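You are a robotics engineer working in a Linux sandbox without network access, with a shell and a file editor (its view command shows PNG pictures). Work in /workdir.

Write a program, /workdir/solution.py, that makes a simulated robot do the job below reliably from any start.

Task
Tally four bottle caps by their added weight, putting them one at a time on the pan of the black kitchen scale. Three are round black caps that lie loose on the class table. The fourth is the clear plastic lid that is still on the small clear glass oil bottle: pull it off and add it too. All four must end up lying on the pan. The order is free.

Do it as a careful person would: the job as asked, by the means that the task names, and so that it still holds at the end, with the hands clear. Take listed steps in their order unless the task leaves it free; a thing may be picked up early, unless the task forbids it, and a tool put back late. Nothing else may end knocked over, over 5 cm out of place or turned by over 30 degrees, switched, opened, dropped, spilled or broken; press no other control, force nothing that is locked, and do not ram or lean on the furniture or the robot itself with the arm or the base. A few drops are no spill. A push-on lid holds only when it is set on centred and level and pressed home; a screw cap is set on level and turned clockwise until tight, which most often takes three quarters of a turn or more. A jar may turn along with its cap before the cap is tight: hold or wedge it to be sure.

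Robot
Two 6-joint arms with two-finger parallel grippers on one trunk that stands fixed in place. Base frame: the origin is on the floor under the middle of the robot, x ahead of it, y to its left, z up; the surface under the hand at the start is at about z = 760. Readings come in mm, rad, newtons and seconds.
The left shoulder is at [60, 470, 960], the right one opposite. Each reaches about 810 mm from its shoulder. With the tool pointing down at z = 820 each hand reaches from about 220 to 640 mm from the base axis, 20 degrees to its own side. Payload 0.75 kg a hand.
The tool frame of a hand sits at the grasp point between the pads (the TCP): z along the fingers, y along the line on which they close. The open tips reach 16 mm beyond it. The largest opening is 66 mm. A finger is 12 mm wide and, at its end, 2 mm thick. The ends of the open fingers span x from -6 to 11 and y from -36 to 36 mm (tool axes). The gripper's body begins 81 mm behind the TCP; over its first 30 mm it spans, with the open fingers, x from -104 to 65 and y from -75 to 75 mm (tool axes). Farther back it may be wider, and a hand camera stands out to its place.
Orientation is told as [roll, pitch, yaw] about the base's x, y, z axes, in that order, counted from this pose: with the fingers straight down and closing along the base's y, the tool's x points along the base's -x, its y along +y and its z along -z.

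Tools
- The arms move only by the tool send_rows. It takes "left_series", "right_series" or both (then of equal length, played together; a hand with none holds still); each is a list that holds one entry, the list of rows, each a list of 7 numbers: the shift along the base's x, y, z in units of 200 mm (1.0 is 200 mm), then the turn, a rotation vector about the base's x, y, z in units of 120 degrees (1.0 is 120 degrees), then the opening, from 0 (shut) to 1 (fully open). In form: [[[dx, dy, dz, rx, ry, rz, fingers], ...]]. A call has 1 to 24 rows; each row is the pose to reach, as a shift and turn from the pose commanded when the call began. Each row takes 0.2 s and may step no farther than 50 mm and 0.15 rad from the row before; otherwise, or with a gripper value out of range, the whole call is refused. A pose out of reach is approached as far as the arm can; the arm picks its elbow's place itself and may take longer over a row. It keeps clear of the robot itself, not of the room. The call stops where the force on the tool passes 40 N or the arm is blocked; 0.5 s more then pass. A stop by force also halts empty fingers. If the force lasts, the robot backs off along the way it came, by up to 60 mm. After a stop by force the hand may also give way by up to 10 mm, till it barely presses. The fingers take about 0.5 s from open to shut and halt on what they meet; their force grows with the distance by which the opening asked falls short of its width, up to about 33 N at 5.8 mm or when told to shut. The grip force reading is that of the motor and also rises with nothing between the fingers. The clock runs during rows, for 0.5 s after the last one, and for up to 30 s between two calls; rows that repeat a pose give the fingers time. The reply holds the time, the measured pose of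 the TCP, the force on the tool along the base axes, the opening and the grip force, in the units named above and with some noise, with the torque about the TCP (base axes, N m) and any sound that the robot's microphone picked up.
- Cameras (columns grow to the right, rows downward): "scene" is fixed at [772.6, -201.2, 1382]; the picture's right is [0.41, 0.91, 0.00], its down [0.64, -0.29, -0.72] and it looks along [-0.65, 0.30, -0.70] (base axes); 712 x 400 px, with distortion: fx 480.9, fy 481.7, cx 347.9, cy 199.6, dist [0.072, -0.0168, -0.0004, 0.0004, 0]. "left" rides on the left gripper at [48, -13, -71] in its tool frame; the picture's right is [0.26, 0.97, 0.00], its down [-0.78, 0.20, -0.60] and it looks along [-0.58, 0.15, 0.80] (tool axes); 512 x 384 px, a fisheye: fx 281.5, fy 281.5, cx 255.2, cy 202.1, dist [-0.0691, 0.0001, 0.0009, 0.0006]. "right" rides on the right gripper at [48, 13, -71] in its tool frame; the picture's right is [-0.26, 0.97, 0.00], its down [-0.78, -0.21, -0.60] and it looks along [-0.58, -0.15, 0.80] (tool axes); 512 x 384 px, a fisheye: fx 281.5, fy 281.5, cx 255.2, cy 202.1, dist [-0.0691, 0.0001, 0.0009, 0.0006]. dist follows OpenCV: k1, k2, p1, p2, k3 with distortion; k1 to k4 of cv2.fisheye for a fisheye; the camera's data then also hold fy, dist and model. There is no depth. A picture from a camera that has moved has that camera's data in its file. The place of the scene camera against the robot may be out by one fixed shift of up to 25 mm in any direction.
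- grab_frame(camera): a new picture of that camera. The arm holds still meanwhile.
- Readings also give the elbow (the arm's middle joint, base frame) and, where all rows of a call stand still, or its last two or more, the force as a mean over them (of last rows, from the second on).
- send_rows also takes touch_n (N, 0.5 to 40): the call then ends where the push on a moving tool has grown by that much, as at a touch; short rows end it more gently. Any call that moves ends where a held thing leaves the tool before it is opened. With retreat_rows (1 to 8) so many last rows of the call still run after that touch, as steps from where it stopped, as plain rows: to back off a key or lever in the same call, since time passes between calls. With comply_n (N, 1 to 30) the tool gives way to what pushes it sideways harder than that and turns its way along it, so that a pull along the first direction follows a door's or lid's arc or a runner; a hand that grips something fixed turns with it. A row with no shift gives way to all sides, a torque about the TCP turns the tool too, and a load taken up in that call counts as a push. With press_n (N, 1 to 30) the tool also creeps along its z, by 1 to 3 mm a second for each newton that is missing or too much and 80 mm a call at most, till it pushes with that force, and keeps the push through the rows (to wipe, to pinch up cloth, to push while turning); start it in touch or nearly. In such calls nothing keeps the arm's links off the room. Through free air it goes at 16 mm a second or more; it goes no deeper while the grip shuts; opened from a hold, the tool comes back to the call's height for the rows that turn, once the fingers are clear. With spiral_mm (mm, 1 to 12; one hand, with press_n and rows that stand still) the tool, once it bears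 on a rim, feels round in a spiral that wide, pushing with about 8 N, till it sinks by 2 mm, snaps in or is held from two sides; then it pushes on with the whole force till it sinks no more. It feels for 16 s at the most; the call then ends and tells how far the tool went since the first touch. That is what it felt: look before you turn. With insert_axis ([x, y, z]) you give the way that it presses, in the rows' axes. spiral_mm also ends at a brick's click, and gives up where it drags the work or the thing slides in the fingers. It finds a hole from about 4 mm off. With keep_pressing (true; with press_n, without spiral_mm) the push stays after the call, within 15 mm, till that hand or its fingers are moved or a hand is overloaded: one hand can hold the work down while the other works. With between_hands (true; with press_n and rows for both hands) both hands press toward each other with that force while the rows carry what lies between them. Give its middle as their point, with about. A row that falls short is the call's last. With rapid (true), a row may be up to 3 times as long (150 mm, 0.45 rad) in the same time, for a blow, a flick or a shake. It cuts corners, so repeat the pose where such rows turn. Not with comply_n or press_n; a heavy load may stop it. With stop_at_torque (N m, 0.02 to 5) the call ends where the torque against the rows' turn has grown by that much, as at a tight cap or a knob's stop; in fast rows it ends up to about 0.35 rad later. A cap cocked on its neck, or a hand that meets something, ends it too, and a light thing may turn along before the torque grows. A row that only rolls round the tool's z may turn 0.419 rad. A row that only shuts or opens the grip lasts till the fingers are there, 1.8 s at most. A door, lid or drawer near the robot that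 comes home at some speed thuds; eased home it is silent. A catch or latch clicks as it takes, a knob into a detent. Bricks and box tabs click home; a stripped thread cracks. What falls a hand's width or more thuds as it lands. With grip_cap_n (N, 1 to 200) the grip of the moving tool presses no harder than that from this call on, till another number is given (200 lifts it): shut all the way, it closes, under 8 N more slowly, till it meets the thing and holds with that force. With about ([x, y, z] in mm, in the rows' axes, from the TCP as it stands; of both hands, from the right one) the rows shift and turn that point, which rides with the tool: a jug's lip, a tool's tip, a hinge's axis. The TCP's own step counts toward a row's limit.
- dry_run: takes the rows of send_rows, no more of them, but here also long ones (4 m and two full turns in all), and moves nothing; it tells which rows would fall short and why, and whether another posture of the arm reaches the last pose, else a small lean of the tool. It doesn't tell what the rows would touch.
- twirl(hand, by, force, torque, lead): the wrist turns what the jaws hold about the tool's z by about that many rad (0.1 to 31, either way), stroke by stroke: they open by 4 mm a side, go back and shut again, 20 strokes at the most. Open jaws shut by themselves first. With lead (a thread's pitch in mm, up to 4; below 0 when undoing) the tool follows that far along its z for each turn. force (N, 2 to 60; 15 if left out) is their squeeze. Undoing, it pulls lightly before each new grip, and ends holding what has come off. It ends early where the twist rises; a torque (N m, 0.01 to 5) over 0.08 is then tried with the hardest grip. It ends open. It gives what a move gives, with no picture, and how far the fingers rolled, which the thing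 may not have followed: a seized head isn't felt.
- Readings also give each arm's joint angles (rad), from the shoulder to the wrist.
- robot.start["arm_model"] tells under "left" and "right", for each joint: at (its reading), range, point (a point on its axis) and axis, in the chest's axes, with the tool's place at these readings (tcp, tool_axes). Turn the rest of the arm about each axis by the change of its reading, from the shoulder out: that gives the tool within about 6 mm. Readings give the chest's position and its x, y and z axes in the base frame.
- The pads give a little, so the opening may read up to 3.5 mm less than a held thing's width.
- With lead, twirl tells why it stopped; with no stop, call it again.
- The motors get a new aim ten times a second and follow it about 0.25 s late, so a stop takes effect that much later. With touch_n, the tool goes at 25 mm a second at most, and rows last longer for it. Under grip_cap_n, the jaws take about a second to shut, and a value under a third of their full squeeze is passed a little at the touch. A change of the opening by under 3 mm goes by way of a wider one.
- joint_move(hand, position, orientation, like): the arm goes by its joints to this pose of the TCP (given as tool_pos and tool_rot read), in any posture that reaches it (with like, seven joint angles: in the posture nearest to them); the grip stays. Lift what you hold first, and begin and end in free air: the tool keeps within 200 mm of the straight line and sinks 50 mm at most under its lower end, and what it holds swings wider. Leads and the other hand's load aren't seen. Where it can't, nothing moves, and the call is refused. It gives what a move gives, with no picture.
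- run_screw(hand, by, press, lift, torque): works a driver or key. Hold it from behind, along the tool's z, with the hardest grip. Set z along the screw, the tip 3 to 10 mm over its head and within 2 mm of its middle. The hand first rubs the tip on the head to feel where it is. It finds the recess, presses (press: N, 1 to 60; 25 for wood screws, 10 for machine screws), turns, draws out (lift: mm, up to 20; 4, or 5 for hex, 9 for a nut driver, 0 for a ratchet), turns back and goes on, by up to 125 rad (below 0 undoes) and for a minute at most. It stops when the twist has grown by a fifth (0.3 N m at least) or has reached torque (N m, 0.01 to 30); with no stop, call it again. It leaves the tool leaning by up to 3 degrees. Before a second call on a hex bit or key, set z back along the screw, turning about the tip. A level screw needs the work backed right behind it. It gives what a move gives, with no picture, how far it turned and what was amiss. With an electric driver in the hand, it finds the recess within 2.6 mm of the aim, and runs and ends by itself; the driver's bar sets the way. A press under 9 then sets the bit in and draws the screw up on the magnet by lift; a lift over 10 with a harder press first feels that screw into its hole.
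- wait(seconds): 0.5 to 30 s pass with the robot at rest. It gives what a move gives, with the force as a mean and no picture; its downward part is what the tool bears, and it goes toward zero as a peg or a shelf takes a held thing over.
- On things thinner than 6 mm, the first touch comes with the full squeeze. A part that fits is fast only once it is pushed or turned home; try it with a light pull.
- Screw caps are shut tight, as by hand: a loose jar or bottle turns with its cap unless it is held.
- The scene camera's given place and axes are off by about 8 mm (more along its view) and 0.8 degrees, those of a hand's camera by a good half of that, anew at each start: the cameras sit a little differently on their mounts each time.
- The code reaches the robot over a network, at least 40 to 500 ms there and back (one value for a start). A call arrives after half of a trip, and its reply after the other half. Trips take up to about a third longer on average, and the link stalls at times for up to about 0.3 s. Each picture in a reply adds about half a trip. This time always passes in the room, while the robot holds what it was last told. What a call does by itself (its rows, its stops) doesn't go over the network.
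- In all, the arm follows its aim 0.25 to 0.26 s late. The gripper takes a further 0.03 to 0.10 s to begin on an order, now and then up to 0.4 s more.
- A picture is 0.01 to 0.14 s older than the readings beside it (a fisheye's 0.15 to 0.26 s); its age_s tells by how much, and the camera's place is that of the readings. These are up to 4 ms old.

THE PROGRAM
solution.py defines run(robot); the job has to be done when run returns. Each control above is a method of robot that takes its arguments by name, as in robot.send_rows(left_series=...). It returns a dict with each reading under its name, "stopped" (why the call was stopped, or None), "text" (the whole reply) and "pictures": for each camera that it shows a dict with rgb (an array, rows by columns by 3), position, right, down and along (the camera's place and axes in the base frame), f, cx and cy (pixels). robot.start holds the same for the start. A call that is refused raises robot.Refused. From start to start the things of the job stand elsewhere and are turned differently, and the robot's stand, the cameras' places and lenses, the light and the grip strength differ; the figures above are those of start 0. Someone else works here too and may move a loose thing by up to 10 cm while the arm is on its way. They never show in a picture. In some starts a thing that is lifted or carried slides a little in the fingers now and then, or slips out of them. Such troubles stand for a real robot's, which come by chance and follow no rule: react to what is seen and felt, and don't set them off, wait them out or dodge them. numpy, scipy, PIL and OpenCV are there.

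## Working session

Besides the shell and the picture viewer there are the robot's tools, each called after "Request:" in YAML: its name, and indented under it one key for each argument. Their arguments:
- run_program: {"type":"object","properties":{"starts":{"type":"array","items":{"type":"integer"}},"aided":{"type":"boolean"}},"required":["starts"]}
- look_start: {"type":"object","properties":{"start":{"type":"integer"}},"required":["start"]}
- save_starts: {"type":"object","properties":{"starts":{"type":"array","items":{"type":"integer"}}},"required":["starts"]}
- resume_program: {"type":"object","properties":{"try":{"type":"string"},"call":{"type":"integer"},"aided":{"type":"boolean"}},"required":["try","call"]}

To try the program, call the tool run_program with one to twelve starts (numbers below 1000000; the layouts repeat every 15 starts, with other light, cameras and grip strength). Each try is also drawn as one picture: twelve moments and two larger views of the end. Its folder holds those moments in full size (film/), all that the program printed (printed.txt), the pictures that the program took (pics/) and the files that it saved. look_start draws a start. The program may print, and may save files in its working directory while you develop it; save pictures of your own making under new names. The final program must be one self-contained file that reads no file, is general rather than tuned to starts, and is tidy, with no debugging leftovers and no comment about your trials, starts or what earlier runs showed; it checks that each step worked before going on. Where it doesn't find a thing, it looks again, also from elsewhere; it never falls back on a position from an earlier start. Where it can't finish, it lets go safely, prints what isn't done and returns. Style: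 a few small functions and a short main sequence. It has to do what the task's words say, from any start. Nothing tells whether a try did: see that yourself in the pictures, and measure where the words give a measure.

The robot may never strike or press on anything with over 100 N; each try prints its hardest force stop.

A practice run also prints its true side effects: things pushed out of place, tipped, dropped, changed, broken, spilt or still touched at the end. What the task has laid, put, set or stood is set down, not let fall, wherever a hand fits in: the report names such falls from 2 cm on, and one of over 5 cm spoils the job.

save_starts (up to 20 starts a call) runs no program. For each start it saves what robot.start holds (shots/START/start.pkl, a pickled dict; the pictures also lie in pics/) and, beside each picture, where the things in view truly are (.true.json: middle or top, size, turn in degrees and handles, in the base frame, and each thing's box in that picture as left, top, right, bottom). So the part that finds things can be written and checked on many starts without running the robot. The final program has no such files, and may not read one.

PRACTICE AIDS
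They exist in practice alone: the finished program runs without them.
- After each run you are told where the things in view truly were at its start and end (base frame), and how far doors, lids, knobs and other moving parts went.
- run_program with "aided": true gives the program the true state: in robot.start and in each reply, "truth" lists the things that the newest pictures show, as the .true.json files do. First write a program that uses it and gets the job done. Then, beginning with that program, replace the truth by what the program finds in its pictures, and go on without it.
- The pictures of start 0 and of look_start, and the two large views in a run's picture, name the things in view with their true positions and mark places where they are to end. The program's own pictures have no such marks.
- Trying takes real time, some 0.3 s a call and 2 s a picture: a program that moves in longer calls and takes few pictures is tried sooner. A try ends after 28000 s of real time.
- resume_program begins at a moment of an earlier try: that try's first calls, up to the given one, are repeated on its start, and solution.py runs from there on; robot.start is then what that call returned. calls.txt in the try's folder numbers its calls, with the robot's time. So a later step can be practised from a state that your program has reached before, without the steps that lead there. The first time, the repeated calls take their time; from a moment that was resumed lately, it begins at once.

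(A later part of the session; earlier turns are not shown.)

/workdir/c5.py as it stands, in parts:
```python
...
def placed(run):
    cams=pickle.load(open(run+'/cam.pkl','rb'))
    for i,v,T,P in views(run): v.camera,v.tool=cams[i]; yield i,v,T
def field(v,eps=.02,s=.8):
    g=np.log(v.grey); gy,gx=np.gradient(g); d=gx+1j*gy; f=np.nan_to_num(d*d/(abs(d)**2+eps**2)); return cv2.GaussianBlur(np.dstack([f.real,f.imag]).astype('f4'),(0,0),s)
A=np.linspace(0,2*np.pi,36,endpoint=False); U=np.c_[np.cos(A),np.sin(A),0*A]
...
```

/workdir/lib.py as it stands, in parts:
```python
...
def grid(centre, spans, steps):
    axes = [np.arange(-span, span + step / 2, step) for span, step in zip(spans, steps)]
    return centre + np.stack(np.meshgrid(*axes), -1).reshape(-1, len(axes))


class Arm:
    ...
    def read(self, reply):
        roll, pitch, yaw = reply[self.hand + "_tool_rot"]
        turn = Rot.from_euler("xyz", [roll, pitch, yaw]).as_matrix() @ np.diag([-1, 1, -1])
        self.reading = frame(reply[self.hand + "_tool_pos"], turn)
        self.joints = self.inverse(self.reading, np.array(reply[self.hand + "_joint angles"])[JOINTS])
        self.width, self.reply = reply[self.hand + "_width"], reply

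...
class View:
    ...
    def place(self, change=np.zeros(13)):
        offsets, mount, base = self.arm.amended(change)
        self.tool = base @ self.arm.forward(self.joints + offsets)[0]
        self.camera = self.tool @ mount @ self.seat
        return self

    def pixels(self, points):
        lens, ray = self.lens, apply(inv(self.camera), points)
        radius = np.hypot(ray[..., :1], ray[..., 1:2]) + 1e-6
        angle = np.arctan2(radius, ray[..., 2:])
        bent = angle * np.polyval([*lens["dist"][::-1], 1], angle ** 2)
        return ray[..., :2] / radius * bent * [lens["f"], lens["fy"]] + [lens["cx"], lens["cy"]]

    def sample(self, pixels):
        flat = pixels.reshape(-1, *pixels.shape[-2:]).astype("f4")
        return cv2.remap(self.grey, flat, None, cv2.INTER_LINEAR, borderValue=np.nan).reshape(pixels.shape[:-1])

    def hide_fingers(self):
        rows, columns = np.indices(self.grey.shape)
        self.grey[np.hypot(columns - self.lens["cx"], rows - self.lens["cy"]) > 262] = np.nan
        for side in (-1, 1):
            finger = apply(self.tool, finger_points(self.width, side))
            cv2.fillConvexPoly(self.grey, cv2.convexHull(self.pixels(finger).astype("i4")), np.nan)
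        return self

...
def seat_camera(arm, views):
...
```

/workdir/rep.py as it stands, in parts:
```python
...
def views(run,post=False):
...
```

View /workdir/v/a.png

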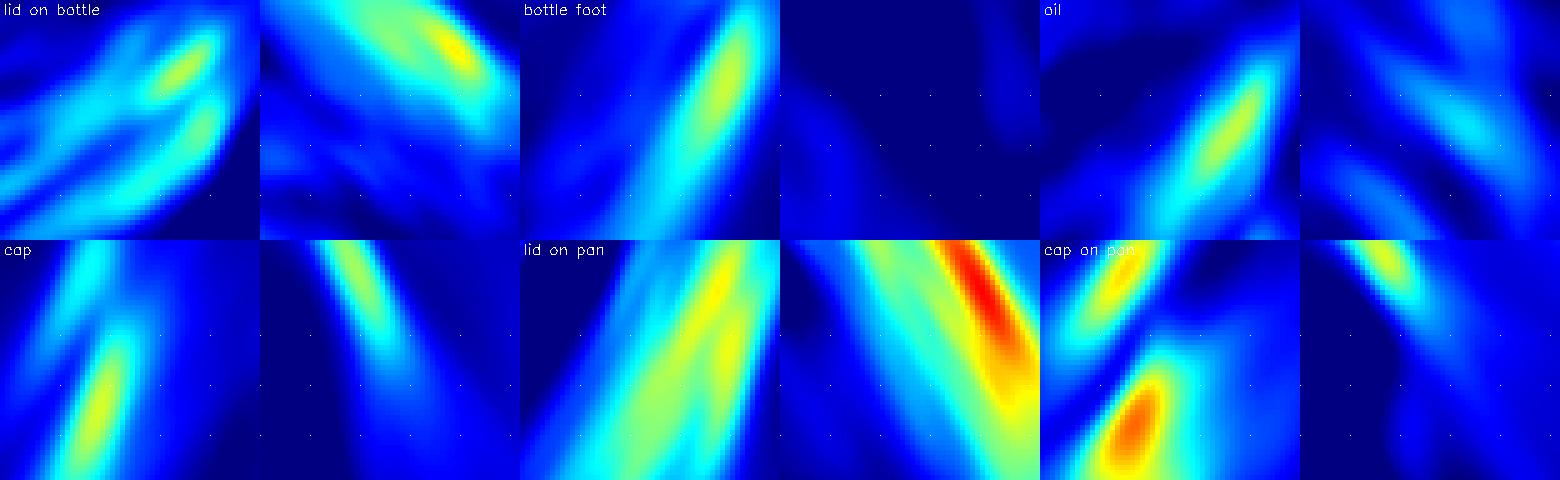

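```bash
cd /workdir && cat > c6.py <<'E'
from c5 import *
import warnings; warnings.simplefilter('ignore')
CAP=np.array([(-13.4,15.5),(13.2,15.5),(13.6,0)]); LID=np.array([(-23.6,9.5),(23.3,9.5),(23.5,.5)]); BOT=np.vstack([LID+[0,84],[(24.5,5),(23.5,40)]])
ARC=np.exp(1j*np.linspace(-1.6,1.6,15))
def surf(xy): return np.where((abs(xy-[-18,0])<[110,85]).all(-1),780,762)
def score(v,F,shape,xy):
    out=[]
    for p in np.array_split(xy,len(xy)//4000+1):
        to=(v.camera[:2,3]-p)@[1,1j]; z=(p@[1,1j])[:,None,None]+(to/abs(to))[:,None,None]*shape[:,:1]*ARC
        u=v.pixels(np.stack([z.real,z.imag,0*z.real+surf(p)[:,None,None]+shape[:,1:]],-1)); t=(u[...,2:,:]-u[...,:-2,:])@[1,1j]; u=u[...,1:-1,:]
        f=cv2.remap(F,u.reshape(len(p),-1,2).astype('f4'),None,1).reshape(u.shape)@[1,1j]; out.append(-(f*t.conj()/t).real.mean((1,2)))
    return np.concatenate(out)
if __name__=='__main__':
  G=grid(0,(190,240),(2,2)); res={}; eps,sg=map(float,sys.argv[1:3])
  for run in sorted(glob.glob('runs/009_*')):
    for i,v,T in placed(run):
        if i not in(1,2,4,7,9,11,15,26,27,28,37,35,51): continue
        F=field(v.hide_fingers(),eps,sg); jobs=[]
        if i<16: jobs+=[('bottle',BOT,T['plastic lid'])]
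        if i in(26,35,51) and T['plastic lid'][0][2]<800: jobs+=[('lid',LID,T['plastic lid'])]
        if i in(1,26,27,28,37,35,51): jobs+=[('cap',CAP,T['bottle cap'])]
        for n,shape,tr in jobs:
            s=score(v,F,shape,G); far=np.min([norm(G-c[:2],axis=1) for c in tr],0)>shape[0,0]*-1.2; res.setdefault((n,i,'false'),[]).append((s[far].max(),*G[far][s[far].argmax()]))
            for c in tr:
                if np.isnan(v.sample(v.pixels(c+15*U))).any(): continue
                g=grid(c[:2],(10,10),(.5,.5)); s=score(v,F,shape,g); res.setdefault((n,i,'pan' if 780<c[2]<800 else 'true'),[]).append((s.max(),*(g[s.argmax()]-c[:2])))
  for k in sorted(res):
    r=np.array(res[k]); print(k,len(r),'%.2f %.2f %.2f'%(r[:,0].min(),np.median(r[:,0]),r[:,0].max()),r[np.argsort(-r[:,0])[:3],1:].ravel() if k[2]=='false' else (r[:,1:].mean(0).round(1).tolist(),abs(r[:,1:]).max(0).tolist()))
E
time python3 c6.py .015 .7
```

```text
('bottle', 1, 'false') 10 0.40 0.45 0.52 [ 184. -126.  186. -126.  182. -128.]
('bottle', 1, 'true') 9 0.40 0.58 0.60 ([-0.7, -0.3], [3.5, 2.5])
('bottle', 2, 'false') 10 0.54 0.57 0.63 [154. 200. 152. 198. 152. 198.]
('bottle', 2, 'true') 10 0.61 0.65 0.68 ([0.2, -0.1], [1.0, 1.0])
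('bottle', 4, 'false') 10 0.46 0.49 0.54 [   6. -120.    8. -124.   10. -126.]
('bottle', 4, 'true') 10 0.61 0.65 0.74 ([0.2, 0.5], [1.0, 2.5])
('bottle', 7, 'false') 10 0.54 0.58 0.62 [154. 146. 150. 146. 150. 146.]
('bottle', 7, 'true') 10 0.51 0.55 0.63 ([-0.8, -1.2], [1.0, 2.0])
('bottle', 9, 'false') 10 0.43 0.50 0.54 [190. 192.  96. 226. 190. 198.]
('bottle', 9, 'true') 10 0.52 0.59 0.65 ([-0.7, 0.5], [2.5, 4.0])
('bottle', 11, 'false') 10 0.25 0.31 0.39 [ 68. 224.  50. 164.  58. 172.]
('bottle', 11, 'true') 10 0.33 0.42 0.50 ([0.2, 2.8], [2.0, 6.5])
('bottle', 15, 'false') 10 0.47 0.54 0.62 [ 108. -200.  -86. -184. -180. -210.]
('bottle', 15, 'true') 10 0.64 0.70 0.77 ([0.2, 0.0], [1.5, 2.0])
('cap', 1, 'false') 10 0.53 0.58 0.62 [-108.   18. -106.   20. -108.   20.]
('cap', 1, 'true') 24 0.73 0.82 0.87 ([-0.6, -0.2], [2.0, 2.0])
('cap', 26, 'false') 10 0.47 0.61 0.69 [-36.  34. -36.  36. -32.  38.]
('cap', 26, 'true') 20 0.50 0.75 0.96 ([-0.4, 0.4], [1.5, 2.0])
('cap', 27, 'false') 10 0.49 0.53 0.58 [ 156. -110.   36.  124.  160. -114.]
('cap', 27, 'true') 11 0.29 0.89 0.92 ([1.1, 0.0], [4.0, 1.0])
('cap', 28, 'false') 10 0.56 0.59 0.62 [  94.  200.   92.  202.  188. -138.]
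('cap', 28, 'true') 10 0.84 0.87 0.88 ([0.5, 0.6], [2.5, 2.0])
('cap', 35, 'false') 10 0.50 0.53 0.63 [-112.   52. -112.   52. -108.   58.]
('cap', 35, 'pan') 8 0.92 0.94 0.95 ([-0.5, 0.1], [1.5, 0.5])
('cap', 35, 'true') 20 0.76 0.80 0.82 ([-0.2, 0.4], [2.0, 1.5])
('cap', 37, 'false') 10 0.44 0.50 0.54 [-20. 146. 156. -40. 156. -40.]
('cap', 37, 'true') 10 0.89 0.91 0.94 ([0.2, 0.1], [2.0, 1.0])
('cap', 51, 'false') 10 0.51 0.60 0.62 [-112.   56.  -52.  -72.  -46.  -72.]
('cap', 51, 'pan') 27 0.74 0.91 0.95 ([-0.7, -0.0], [2.0, 0.5])
('cap', 51, 'true') 1 0.76 0.76 0.76 ([-0.5, -0.5], [0.5, 0.5])
('lid', 26, 'false') 9 0.54 0.55 0.58 [  60.  196.   80. -110.   58.  198.]
('lid', 26, 'pan') 9 0.85 0.87 0.88 ([-0.1, 0.7], [0.5, 1.5])
('lid', 35, 'false') 9 0.55 0.57 0.64 [-60. -60. -40. -60. -48. -62.]
('lid', 35, 'pan') 9 0.55 0.64 0.74 ([0.4, 0.7], [1.0, 1.5])
('lid', 51, 'false') 9 0.55 0.60 0.62 [-56. -60. -46. -62. -46. -62.]
('lid', 51, 'pan') 9 0.44 0.63 0.72 ([0.4, 0.9], [1.0, 2.0])
real	0m45.826s
user	1m27.954s
sys	0m2.377s
```

```bash
cd /workdir && python3 - <<'E'
s=open('c6.py').read()
a=s.index("        to=(v.camera"); b=s.index("    return np.concatenate(out)")
s=s[:a]+'''        to=(v.camera[:2,3]-p)@[1,1j]; z=(p@[1,1j])[:,None,None]+(to/abs(to))[:,None,None]*shape[:,:1]*np.r_[0,ARC]
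        u=v.pixels(np.stack([z.real,z.imag,0*z.real+surf(p)[:,None,None]+shape[:,1:]],-1)); w=u@[1,1j]; u=u[...,2:-1,:]
        d=np.sqrt(cv2.remap(F,u.reshape(len(p),-1,2).astype('f4'),None,1).reshape(u.shape)@[1,-1j])
        slant=(d*(w[...,3:]-w[...,1:-2])).real/((d*(w[...,2:-1]-w[...,:1])).real+1e-9)/.453
        out.append(np.sqrt((abs(d)**2/(1+(slant/SL)**4)).mean(2)).mean(1)**2)
'''+s[b:]
s=s.replace("def surf","SL=float(sys.argv[3]) if len(sys.argv)>3 else .25\ndef surf")
open('c6.py','w').write(s)
E
time python3 c6.py .01 .9 .25 | cut -c1-90
```

```text
('bottle', 1, 'false') 10 0.29 0.34 0.35 [ 188. -126.  -52.  220.  -56.  220.]
('bottle', 1, 'true') 9 0.36 0.49 0.55 ([-0.6, -0.8], [2.5, 2.5])
('bottle', 2, 'false') 10 0.42 0.45 0.49 [154. 200. 152. 198. 152. 198.]
('bottle', 2, 'true') 10 0.56 0.59 0.60 ([0.1, 0.0], [1.5, 1.0])
('bottle', 4, 'false') 10 0.23 0.24 0.29 [  60. -164.   14. -126.   16. -128.]
('bottle', 4, 'true') 10 0.52 0.55 0.65 ([0.2, -0.0], [1.5, 2.0])
('bottle', 7, 'false') 10 0.34 0.37 0.41 [148. 146. 152. 144. 148. 144.]
('bottle', 7, 'true') 10 0.38 0.43 0.47 ([-0.6, -1.4], [1.5, 2.5])
('bottle', 9, 'false') 10 0.26 0.28 0.30 [ 82. 230.  98. 226.  96. 226.]
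('bottle', 9, 'true') 10 0.37 0.45 0.52 ([-0.3, 1.0], [2.5, 4.5])
('bottle', 11, 'false') 10 0.14 0.18 0.20 [ 56. 168.  46. 164.  48. 166.]
('bottle', 11, 'true') 10 0.21 0.25 0.31 ([-0.2, 2.2], [2.0, 7.0])
('bottle', 15, 'false') 10 0.22 0.25 0.28 [  34.   60.   26.   56.  -40. -102.]
('bottle', 15, 'true') 10 0.54 0.61 0.71 ([0.2, -0.1], [1.5, 2.0])
('cap', 1, 'false') 10 0.34 0.36 0.42 [-112. -166.  -96.   68.  166.    6.]
('cap', 1, 'true') 24 0.55 0.70 0.80 ([-0.7, -0.1], [2.5, 2.0])
('cap', 26, 'false') 10 0.33 0.52 0.63 [-36.  34. -32.  38. -36.  36.]
('cap', 26, 'true') 20 0.43 0.66 0.94 ([-0.4, -0.2], [2.0, 1.5])
('cap', 27, 'false') 10 0.31 0.34 0.37 [  36.  124.  160. -112.  186.  -14.]
('cap', 27, 'true') 11 0.25 0.85 0.90 ([0.9, 0.5], [5.0, 2.5])
('cap', 28, 'false') 10 0.28 0.33 0.35 [ 188. -130.  188. -132.  182. -122.]
('cap', 28, 'true') 10 0.79 0.81 0.85 ([0.4, 0.7], [2.5, 2.0])
('cap', 35, 'false') 10 0.36 0.43 0.46 [-44. -68. -48. -70. -62. -64.]
('cap', 35, 'pan') 8 0.87 0.90 0.91 ([-0.6, 0.0], [1.0, 0.5])
('cap', 35, 'true') 20 0.62 0.69 0.72 ([-0.1, 0.1], [2.5, 1.5])
('cap', 37, 'false') 10 0.27 0.29 0.32 [126. -86. 158. -78. 158. -76.]
('cap', 37, 'true') 10 0.82 0.84 0.91 ([0.2, 0.0], [2.0, 1.0])
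('cap', 51, 'false') 10 0.37 0.46 0.51 [-42. -68. -62. -66. -52. -70.]
('cap', 51, 'pan') 27 0.57 0.84 0.92 ([-0.6, -0.1], [1.5, 1.0])
('cap', 51, 'true') 1 0.60 0.60 0.60 ([-0.5, 0.0], [0.5, 0.0])
('lid', 26, 'false') 9 0.41 0.43 0.46 [ 72. 124.  70. 122.  48. 124.]
('lid', 26, 'pan') 9 0.77 0.82 0.84 ([0.2, 0.8], [0.5, 2.0])
('lid', 35, 'false') 9 0.37 0.41 0.48 [-62. -60. -40. -66. -44. -66.]
('lid', 35, 'pan') 9 0.42 0.53 0.67 ([0.5, 0.7], [1.0, 2.5])
('lid', 51, 'false') 9 0.39 0.43 0.49 [-44. -66. -54. -62. -40. -66.]
('lid', 51, 'pan') 9 0.34 0.51 0.61 ([0.0, 0.9], [2.0, 2.5])
real	1m13.806s
user	2m24.103s
sys	0m2.036s
```

```bash
cd /workdir; sed -i 's/    g=np.log(v.grey); gy,gx/    g=np.log(v.grey); h=np.log(cv2.GaussianBlur(v.lens["rgb"].mean(2,dtype="f4"),(0,0),3)+8); g=g-h; gy,gx/' c5.py; python3 c6.py .007 .9 .25 | cut -c1-80 | grep -E "'lid'|, (1|2|7|26|51),"; python3 - <<'E'
from rep import *
N=[]; lib.note=lambda *a:N.append(a)
for run in sorted(glob.glob('runs/009_*')):
    V=[v for i,v,T,P in views(run)]; o=[]
    if run[-2:]=='29': print('hold joints',V[13].joints.round(2).tolist(),V[13].arm.limits.T.round(2).tolist())
    for h in('left','right'):
        W=[v for v in V if v.arm.hand==h and v.width>65]; a=W[0].arm
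        for S in(W,W[:2],W[1:2],W[1:4]): a.mount=np.eye(4); S[0].place(); seat_camera(a,S)
        o+=[N[-4][2]]+['%.1f(%.2f)'%(norm(n[2]-N[-4][2]),n[3]) for n in N[-3:]]
    print(run[-2:],*o)
E
```

```text
('bottle', 1, 'false') 10 0.32 0.44 0.51 [ 184. -124.  182. -122.  184. -118.]
('bottle', 1, 'true') 9 0.32 0.47 0.50 ([0.5, -0.7], [5.5, 2.0])
('bottle', 2, 'false') 10 0.43 0.47 0.52 [154. 200. 152. 198. 152. 198.]
('bottle', 2, 'true') 10 0.51 0.56 0.59 ([1.1, 0.4], [2.5, 1.5])
('bottle', 7, 'false') 10 0.34 0.39 0.47 [ 180. -126.  180. -126.  150.  146.]
('bottle', 7, 'true') 10 0.32 0.36 0.42 ([0.6, -0.4], [2.5, 2.0])
('cap', 1, 'false') 10 0.40 0.49 0.52 [-108.  -50. -108.  -50. -108.  -50.]
('cap', 1, 'true') 24 0.51 0.62 0.80 ([-1.3, 0.3], [3.0, 3.5])
('cap', 26, 'false') 10 0.33 0.54 0.59 [-32.  38. -34.  34. -34.  36.]
('cap', 26, 'true') 20 0.24 0.49 0.76 ([-1.2, 1.0], [7.0, 10.0])
('cap', 51, 'false') 10 0.33 0.35 0.41 [-106.  -58. -108.  -56.  190.  202.]
('cap', 51, 'pan') 27 0.62 0.76 0.87 ([-0.2, 0.1], [1.0, 1.0])
('cap', 51, 'true') 1 0.47 0.47 0.47 ([-1.0, -0.5], [1.0, 0.5])
('lid', 26, 'false') 9 0.42 0.44 0.48 [ 70. 124.  72. 124.  70. 124.]
('lid', 26, 'pan') 9 0.71 0.75 0.78 ([-0.6, 1.7], [2.0, 2.5])
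('lid', 35, 'false') 9 0.34 0.37 0.39 [ 178. -128.  178. -128.   42.  126.]
('lid', 35, 'pan') 9 0.54 0.56 0.66 ([0.6, 0.3], [1.0, 1.0])
('lid', 51, 'false') 9 0.34 0.37 0.38 [ 178. -128.  180. -128.  180. -126.]
('lid', 51, 'pan') 9 0.41 0.55 0.60 ([0.7, 0.3], [1.5, 1.0])
23 [3.6 1.6 3.5] 0.0(0.73) 0.2(0.66) 0.2(0.92) [2.  3.1 0.1] 0.0(0.82) 0.8(0.77) 0.6(0.90)
24 [ 0.9 -3.3 -7.4] 0.3(0.53) 1.3(0.47) 0.9(0.80) [ 4.1  1.9 -3.5] 0.0(0.68) 1.8(0.57) 0.6(0.81)
25 [-2.5  2.5 -0.4] 0.0(0.78) 0.0(0.66) 0.0(0.88) [-9.3 -1.2  6.2] 0.6(0.78) 0.6(0.61) 0.6(0.81)
26 [-2.5 -2.2  1.7] 0.0(0.64) 0.6(0.59) 0.4(0.84) [-3.7 -2.  10.1] 0.6(0.84) 0.9(0.65) 0.6(0.92)
27 [-1.9 -0.5 -3.1] 0.3(0.58) 0.0(0.55) 0.0(0.79) [ 1.4  0.9 -2.6] 0.6(0.83) 0.9(0.68) 0.5(0.86)
28 [ 4.  -1.1 -2.6] 0.0(0.71) 0.0(0.67) 0.0(0.87) [ 0.1  2.4 -1.3] 0.0(0.76) 1.1(0.60) 0.6(0.84)
hold joints [0.85, 1.23, 0.61, 0.83, 0.53, -1.02] [[-3.05, -1.82, 0.03, -3.05, -1.83, -3.05], [3.05, 1.22, 3.11, 3.05, 2.2, 3.05]]
29 [ 3.6 -2.3 -7.6] 0.0(0.69) 0.4(0.63) 0.4(0.83) [ 4.2 -3.3  1.1] 0.0(0.85) 1.2(0.66) 0.0(0.90)
30 [5.3 2.5 2.7] 0.4(0.61) 0.7(0.52) 0.6(0.79) [-2.  -1.6  2.7] 0.6(0.87) 0.6(0.70) 0.0(0.89)
31 [ 4.1 -5.7  1.5] 0.0(0.71) 0.3(0.60) 0.6(0.87) [  7.5   2.2 -12.2] 0.6(0.78) 1.7(0.66) 0.6(0.86)
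32 [ 2.6  2.9 -3.7] 0.6(0.65) 0.6(0.53) 0.2(0.83) [ 7.6  4.6 -6.8] 0.0(0.78) 0.6(0.68) 0.0(0.83)
```

```bash
cd /workdir && ls && cat lib.py
```

```text
a2.py
a3.py
a5.py
a6.py
a7.py
a8.py
b1.py
b2.py
b3.py
b4.py
b5.py
b6.py
base0.py
base1.py
c1.py
c2.py
c3.py
c4.py
c5.py
c6.py
cal.pkl
cal2.pkl
col.py
dev.py
e1.py
e2.py
e3.py
e4.py
e5.py
geo.py
kin.py
lib.py
lib_v1.py
mont.py
mv.py
pics
ref.pkl
rep.py
runs
shots
solution.py
start0
t1.py
t2.py
tab.py
task.py
v
"""Put three black caps and the oil bottle's clear lid on the pan of the kitchen scale."""
import itertools

import cv2
import numpy as np
from numpy.linalg import inv, norm
from scipy.spatial.transform import Rotation as Rot

TABLE, PAN_TOP = 762, 780
PAN_HALF = np.array([70, 73])
CAP_RADIUS, CAP_HEIGHT = 14, 16
LID_RADIUS, LID_HEIGHT, LID_TOP = 23.5, 10, 856
BOTTLE_RADIUS = 24.5
OPEN = 66

JOINTS = [0, 1, 3, 4, 5, 6]
PLAY = np.array([2.6, 18.3, 6.6, 2.0, 3.3, 3.5]) / 1e3
SAG = np.array([0, 0.066, 0, 0, 0, 0]) / 1e3
FIRST_DOUBT = np.array([.8, .6, .6, 2.5, 2, 2.5, .4, .4, .4, 0, 0, 1.5, 0])
DRIFT = np.array([.03, .03, .03, .3, .3, .3, 0, 0, 0, .3, .3, .2, .05])
MOVED = np.array([0, 0, 0, 0, 0, 0, 0, 0, 0, 25, 25, 0, 6])
FINGER_EDGES = np.array([
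    [(-1.7, 33.4, 13.2), (-16.3, 37.5, -25.5), (-1, 0, 0)],
    [(1.0, 33.0, 15.3), (8.0, 33.0, 15.3), (0, -1, 0)],
    [(9.1, 37.1, 13.3), (13.8, 46.5, -9.3), (1, 0, 0)],
    [(1.5, 35.4, -4.7), (-4.7, 37.1, -21.7), (-1, 0, 0)],
    [(2.9, 35.7, -4.4), (4.5, 36.6, -13.0), (1, 0, 0)]])


class Setback(Exception):
    """A step did not work."""


def frame(position=(0, 0, 0), turn=np.eye(3)):
    pose = np.eye(4)
    pose[:3, :3], pose[:3, 3] = turn, position
    return pose


def yawed(x, y, z, yaw):
    return frame((x, y, z), Rot.from_euler("z", yaw, degrees=True).as_matrix())


def aimed(point, heading, pitch):
    turn = Rot.from_euler("yz", [pitch + 90, heading], degrees=True)
    return frame(point, turn.as_matrix())


def backed(pose, back, up=0):
    return frame((0, 0, up)) @ pose @ frame((0, 0, -back))


def apply(pose, points):
    return np.asarray(points) @ pose[:3, :3].T + pose[:3, 3]


def difference(start, end):
    turn = Rot.from_matrix(end[:3, :3] @ start[:3, :3].T)
    return np.r_[end[:3, 3] - start[:3, 3], turn.as_rotvec()]


def grid(centre, spans, steps):
    axes = [np.arange(-span, span + step / 2, step) for span, step in zip(spans, steps)]
    return centre + np.stack(np.meshgrid(*axes), -1).reshape(-1, len(axes))


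class Arm:
    def __init__(self, robot, hand):
        self.robot, self.hand, self.side = robot, hand, 1 if hand == "left" else -1
        model, chest = robot.start["arm_model"][hand], np.array(robot.start["chest position"])
        self.home, axes, self.limits = (np.array(model[k])[JOINTS] for k in ("at", "axis", "range"))
        self.axes = axes / norm(axes, axis=1, keepdims=True)
        self.pivots = np.array(model["point"])[JOINTS] + chest
        self.tool = frame(model["tcp"] + chest, Rot.from_matrix(np.transpose(model["tool_axes"])).as_matrix())
        self.base, self.offsets, self.mount = np.eye(4), np.zeros(6), np.eye(4)
        self.doubt = np.diag(FIRST_DOUBT ** 2.)
        self.opening = OPEN
        self.read(robot.start)
        self.command = self.order(self.joints)

    def forward(self, joints):
        chain, axes, pivots = np.eye(4), [], []
        turns = Rot.from_rotvec(self.axes * (joints - self.home)[:, None]).as_matrix()
        for axis, pivot, turn in zip(self.axes, self.pivots, turns):
            axes.append(chain[:3, :3] @ axis)
            pivots.append(apply(chain, pivot))
            chain = chain @ frame(pivot - turn @ pivot, turn)
        pose = chain @ self.tool
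        return pose, np.hstack([np.cross(axes, pose[:3, 3] - pivots), axes]).T

    def inverse(self, goal, joints):
        for _ in range(50):
            pose, jacobian = self.forward(joints)
            step = np.linalg.solve(jacobian, difference(pose, goal))
            if abs(step).max() < 1e-4:
                return joints
            joints = joints + step * min(1, .3 / abs(step).max())
        raise Setback(f"out of the {self.hand} hand's reach")

    def read(self, reply):
        roll, pitch, yaw = reply[self.hand + "_tool_rot"]
        turn = Rot.from_euler("xyz", [roll, pitch, yaw]).as_matrix() @ np.diag([-1, 1, -1])
        self.reading = frame(reply[self.hand + "_tool_pos"], turn)
        self.joints = self.inverse(self.reading, np.array(reply[self.hand + "_joint angles"])[JOINTS])
        self.width, self.reply = reply[self.hand + "_width"], reply

    @property
    def pose(self):
        return self.base @ self.forward(self.joints + self.offsets)[0]

    def amended(self, change):
        tilt = frame(turn=Rot.from_rotvec(change[6:9], degrees=True).as_matrix())
        return self.offsets + np.radians(change[:6]), tilt @ self.mount, yawed(*change[9:]) @ self.base

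    def order(self, joints):
        """The pose to command so that the joints, sagging under their weight, stand at these angles."""
        wrist = backed(self.forward(joints)[0], 200)
        return self.forward(joints - SAG * norm(wrist[:2, 3] - self.pivots[1, :2]))[0]

    def heading(self, point):
        x, y = point[:2] - apply(self.base, self.pivots[1])[:2]
        return np.degrees(np.arctan2(y, x))

    def reaches(self, goal):
        goal = inv(self.base) @ goal
        if norm(backed(goal, 200)[:3, 3] - self.pivots[1]) > 595:
            return False
        return abs(np.sin(self.inverse(goal, self.home)[4])) > .25

    def send(self, poses):
        for first in range(0, len(poses), 24):
            part = poses[first:first + 24]
            rows = [difference(self.command, pose) / np.repeat([200, np.radians(120)], 3) for pose in part]
            series = [[[*row.tolist(), self.opening / OPEN] for row in rows]]
            self.read(self.robot.send_rows(**{self.hand + "_series": series}))
            self.command = part[-1]
            if self.reply["stopped"]:
                self.command = self.order(self.joints)
                raise Setback(self.reply["stopped"])

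    def push(self, goal, step=20):
        start, joints, path = self.pose, self.joints + self.offsets, []
        shift, turn = np.split(difference(start, goal), 2)
        count = int(max(norm(shift) / step, norm(turn) / .08)) + 1
        for share in np.arange(1, count + 1) / count:
            pose = frame(start[:3, 3] + share * shift, Rot.from_rotvec(share * turn).as_matrix() @ start[:3, :3])
            before, joints = joints, self.inverse(inv(self.base) @ pose, joints)
            path.append(joints + PLAY * np.clip((joints - before) / .0005, -1, 1))
        self.send([self.order(each - self.offsets) for each in path + [path[-1], path[-1], joints]])

    def move(self, goal, step=20, within=8):
        for _ in range(3):
            self.push(goal, step)
            self.command = self.order(self.joints)
            miss = norm(difference(self.pose, goal)[:3])
            if miss < within:
                return
        if miss > within + 4:
            raise Setback(f"the {self.hand} hand stays {miss:.0f} mm from its goal")

    def grip(self, opening):
        self.opening = opening
        self.send([self.command] * 2)

    def park(self):
        self.move(self.base @ aimed((250, 270 * self.side, 1010), -25 * self.side, 80), 30, 20)


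class View:
    def __init__(self, arm):
        self.arm, self.joints = arm, arm.joints
        self.lens = lens = arm.robot.grab_frame(camera=arm.hand)["pictures"][arm.hand]
        axes = np.transpose([lens["right"], lens["down"], lens["along"]])
        self.seat = inv(arm.reading) @ frame(lens["position"], axes)
        self.grey = cv2.GaussianBlur(lens["rgb"].mean(2, dtype="f4"), (0, 0), .8) + 8
        self.width = arm.width
        self.place()

    def place(self, change=np.zeros(13)):
        offsets, mount, base = self.arm.amended(change)
        self.tool = base @ self.arm.forward(self.joints + offsets)[0]
        self.camera = self.tool @ mount @ self.seat
        return self

    def pixels(self, points):
        lens, ray = self.lens, apply(inv(self.camera), points)
        radius = np.hypot(ray[..., :1], ray[..., 1:2]) + 1e-6
        angle = np.arctan2(radius, ray[..., 2:])
        bent = angle * np.polyval([*lens["dist"][::-1], 1], angle ** 2)
        return ray[..., :2] / radius * bent * [lens["f"], lens["fy"]] + [lens["cx"], lens["cy"]]

    def sample(self, pixels):
        flat = pixels.reshape(-1, *pixels.shape[-2:]).astype("f4")
        return cv2.remap(self.grey, flat, None, cv2.INTER_LINEAR, borderValue=np.nan).reshape(pixels.shape[:-1])

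    def hide_fingers(self):
        rows, columns = np.indices(self.grey.shape)
        self.grey[np.hypot(columns - self.lens["cx"], rows - self.lens["cy"]) > 262] = np.nan
        for side in (-1, 1):
            finger = apply(self.tool, finger_points(self.width, side))
            cv2.fillConvexPoly(self.grey, cv2.convexHull(self.pixels(finger).astype("i4")), np.nan)
        return self

    def contrast(self, points, outward, reach):
        outer, inner = (self.sample(self.pixels(points + way * reach * outward)) for way in (1, -1))
        return np.tanh(np.log(outer / inner) / .25)

    def search(self, outline, places, reach):
        parts = np.array_split(places, len(places) // 2000 + 1)
        scores = np.concatenate([np.nan_to_num(self.contrast(*outline(part), reach)).mean(-1) for part in parts])
        return places[scores.argmax()], scores.max()

    def edges(self, points, outward, window):
        pixels = self.pixels(points)
        across = (self.pixels(points + np.cross([0, 0, 1], outward)) - pixels)[:, ::-1] * [1, -1]
        across *= np.sign(((self.pixels(points + outward) - pixels) * across).sum(1, keepdims=True))
        across /= norm(across, axis=1, keepdims=True)
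        steps = np.arange(-window - 1, window + 1.1, .25)
        profile = self.sample(pixels[:, None] + across[:, None] * steps[:, None])
        rise = profile[:, 8:] - profile[:, :-8]
        offset = steps[4:-4][rise.argmax(1)]
        seen = (rise.max(1) > 10) & (abs(offset) < window)
        return points[seen], (pixels + across * (offset[:, None] + .6))[seen], across[seen]

    def misfit(self, points, pixels, across):
        return ((self.pixels(points) - pixels) * across).sum(1)


def finger_points(width, side):
    tip = [(x, y, 17) for x in (-2, 11) for y in (-1, 3)]
    root = [(x, y, -55) for x in (-30, 23) for y in (5, 33)]
    return (np.linspace(tip, root, 8).reshape(-1, 3) + [0, width / 2, 0]) * [1, side, 1]


def rounded_box(half_x, half_y, radius, count):
    angle = np.arange(count) * 2 * np.pi / count
    ray = np.c_[np.cos(angle), np.sin(angle), 0 * angle]
    border = ray / abs(ray).max(1, keepdims=True) * [half_x, half_y, 0]
    core = np.array([half_x - radius, half_y - radius, 0])
    outward = border - np.clip(border, -core, core)
    outward /= norm(outward, axis=1, keepdims=True)
    return np.clip(border, -core, core) + radius * outward, outward


def scale_outline(places):
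    body, outward = rounded_box(110.3, 85.1, 22, 90)
    display, inward = rounded_box(11.7, 29.7, 1, 30)
    points = np.vstack([body + (-18, 0, PAN_TOP - 1), display + (-104, 0, PAN_TOP)])
    turns = Rot.from_euler("z", -places[:, 2:], degrees=True).as_matrix()
    return points @ turns + places[:, None] * [1, 1, 0], np.vstack([outward, -inward]) @ turns


def seat_camera(arm, views):
    view = View.__new__(View)
    view.__dict__.update(views[0].__dict__)
    view.grey = np.mean([each.grey for each in views], 0)
    edge = np.linspace(FINGER_EDGES[:, 0], FINGER_EDGES[:, 1], 8).reshape(-1, 3)
    lighter = np.tile(FINGER_EDGES[:, 2], (8, 1))
    points = apply(view.tool, np.vstack([edge, edge * [1, -1, 1]]))
    outward = np.vstack([lighter, lighter * [1, -1, 1]]) @ view.tool[:3, :3].T
    shift = np.zeros(3)
    for spans, steps, reach in ((10, 10, 22), (1, 1, 2), 1.2), ((1.5, 1.5, 3), (.25, .25, .5), .4):
        shift, score = view.search(lambda shifts: (points - shifts[:, None] @ view.camera[:3, :3].T, outward),
                                   grid(shift, spans, steps), reach)
    arm.mount = arm.mount @ frame(view.seat[:3, :3] @ shift)
    note('mount', arm.hand, view.seat[:3, :3] @ shift, score)


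def find_scale(view):
    """Search the whole table for the scale, and count the arm's frame from there."""
    arm = view.arm
    place = np.r_[apply(arm.base, (420, 0, 0))[:2], 0]
    place, score = view.search(scale_outline, grid(place, (200, 250, 60), (8, 8, 6)), 8)
    note('find scale', arm.hand, place, score)
    if score > .5:
        arm.base = inv(yawed(*place[:2], 0, place[2])) @ arm.base
        arm.doubt = arm.doubt + np.diag(MOVED ** 2)
    return score > .5


def slopes(measure, change):
    value = measure(change)
    return value, np.array([measure(change + nudge) - value for nudge in np.eye(len(change)) / 100]) * 100


def fit_scale(view):
    arm, random = view.arm, np.random.default_rng(0)
    (points,), (lighter,) = scale_outline(np.zeros((1, 3)))
    wall_shows = (((view.place().camera[:3, 3] - points) * lighter).sum(1) > 15) & (points[:, 2] < PAN_TOP)
    points, lighter = points[~wall_shows], lighter[~wall_shows]
    doubt = arm.doubt + np.diag(DRIFT ** 2)
    change, spread = np.zeros(13), doubt + np.diag((4 * DRIFT) ** 2)
    for reach in (9, 8, 6, 5, 4, 3, 2):
        pairs = np.array([points + reach * lighter, points - reach * lighter])
        pixels, rates = slopes(lambda trial: view.place(trial).pixels(pairs), change)
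        trials = random.multivariate_normal(0 * change, spread, 3000)
        grey = view.sample(pixels + np.tensordot(trials, rates, 1))
        best = trials[np.argsort(-np.nansum(np.tanh(2 * np.log(grey[:, 0] / grey[:, 1])), 1))[:50]]
        change, spread = change + best.mean(0), 1.5 * np.cov(best.T)
    for window in (3, 2, 2):
        edges = view.place(change).edges(points, lighter, window)
        for _ in range(2):
            misfit, rates = slopes(lambda trial: view.place(trial).misfit(*edges), change)
            weighted = rates / (1 + misfit ** 2)
            certainty = inv(doubt) + weighted @ rates.T
            change = change - np.linalg.solve(certainty, weighted @ misfit + inv(doubt) @ change)
    matched, surprise = (abs(misfit) < 1).sum(), change @ inv(doubt) @ change
    good = matched >= 50 and surprise < 150
    note('scale', arm.hand, good, matched, len(points), np.median(abs(misfit)) if matched else 0, surprise, change)
    if good:
        (arm.offsets, arm.mount, arm.base), arm.doubt = arm.amended(change), inv(certainty)
    view.place()
    return good
```

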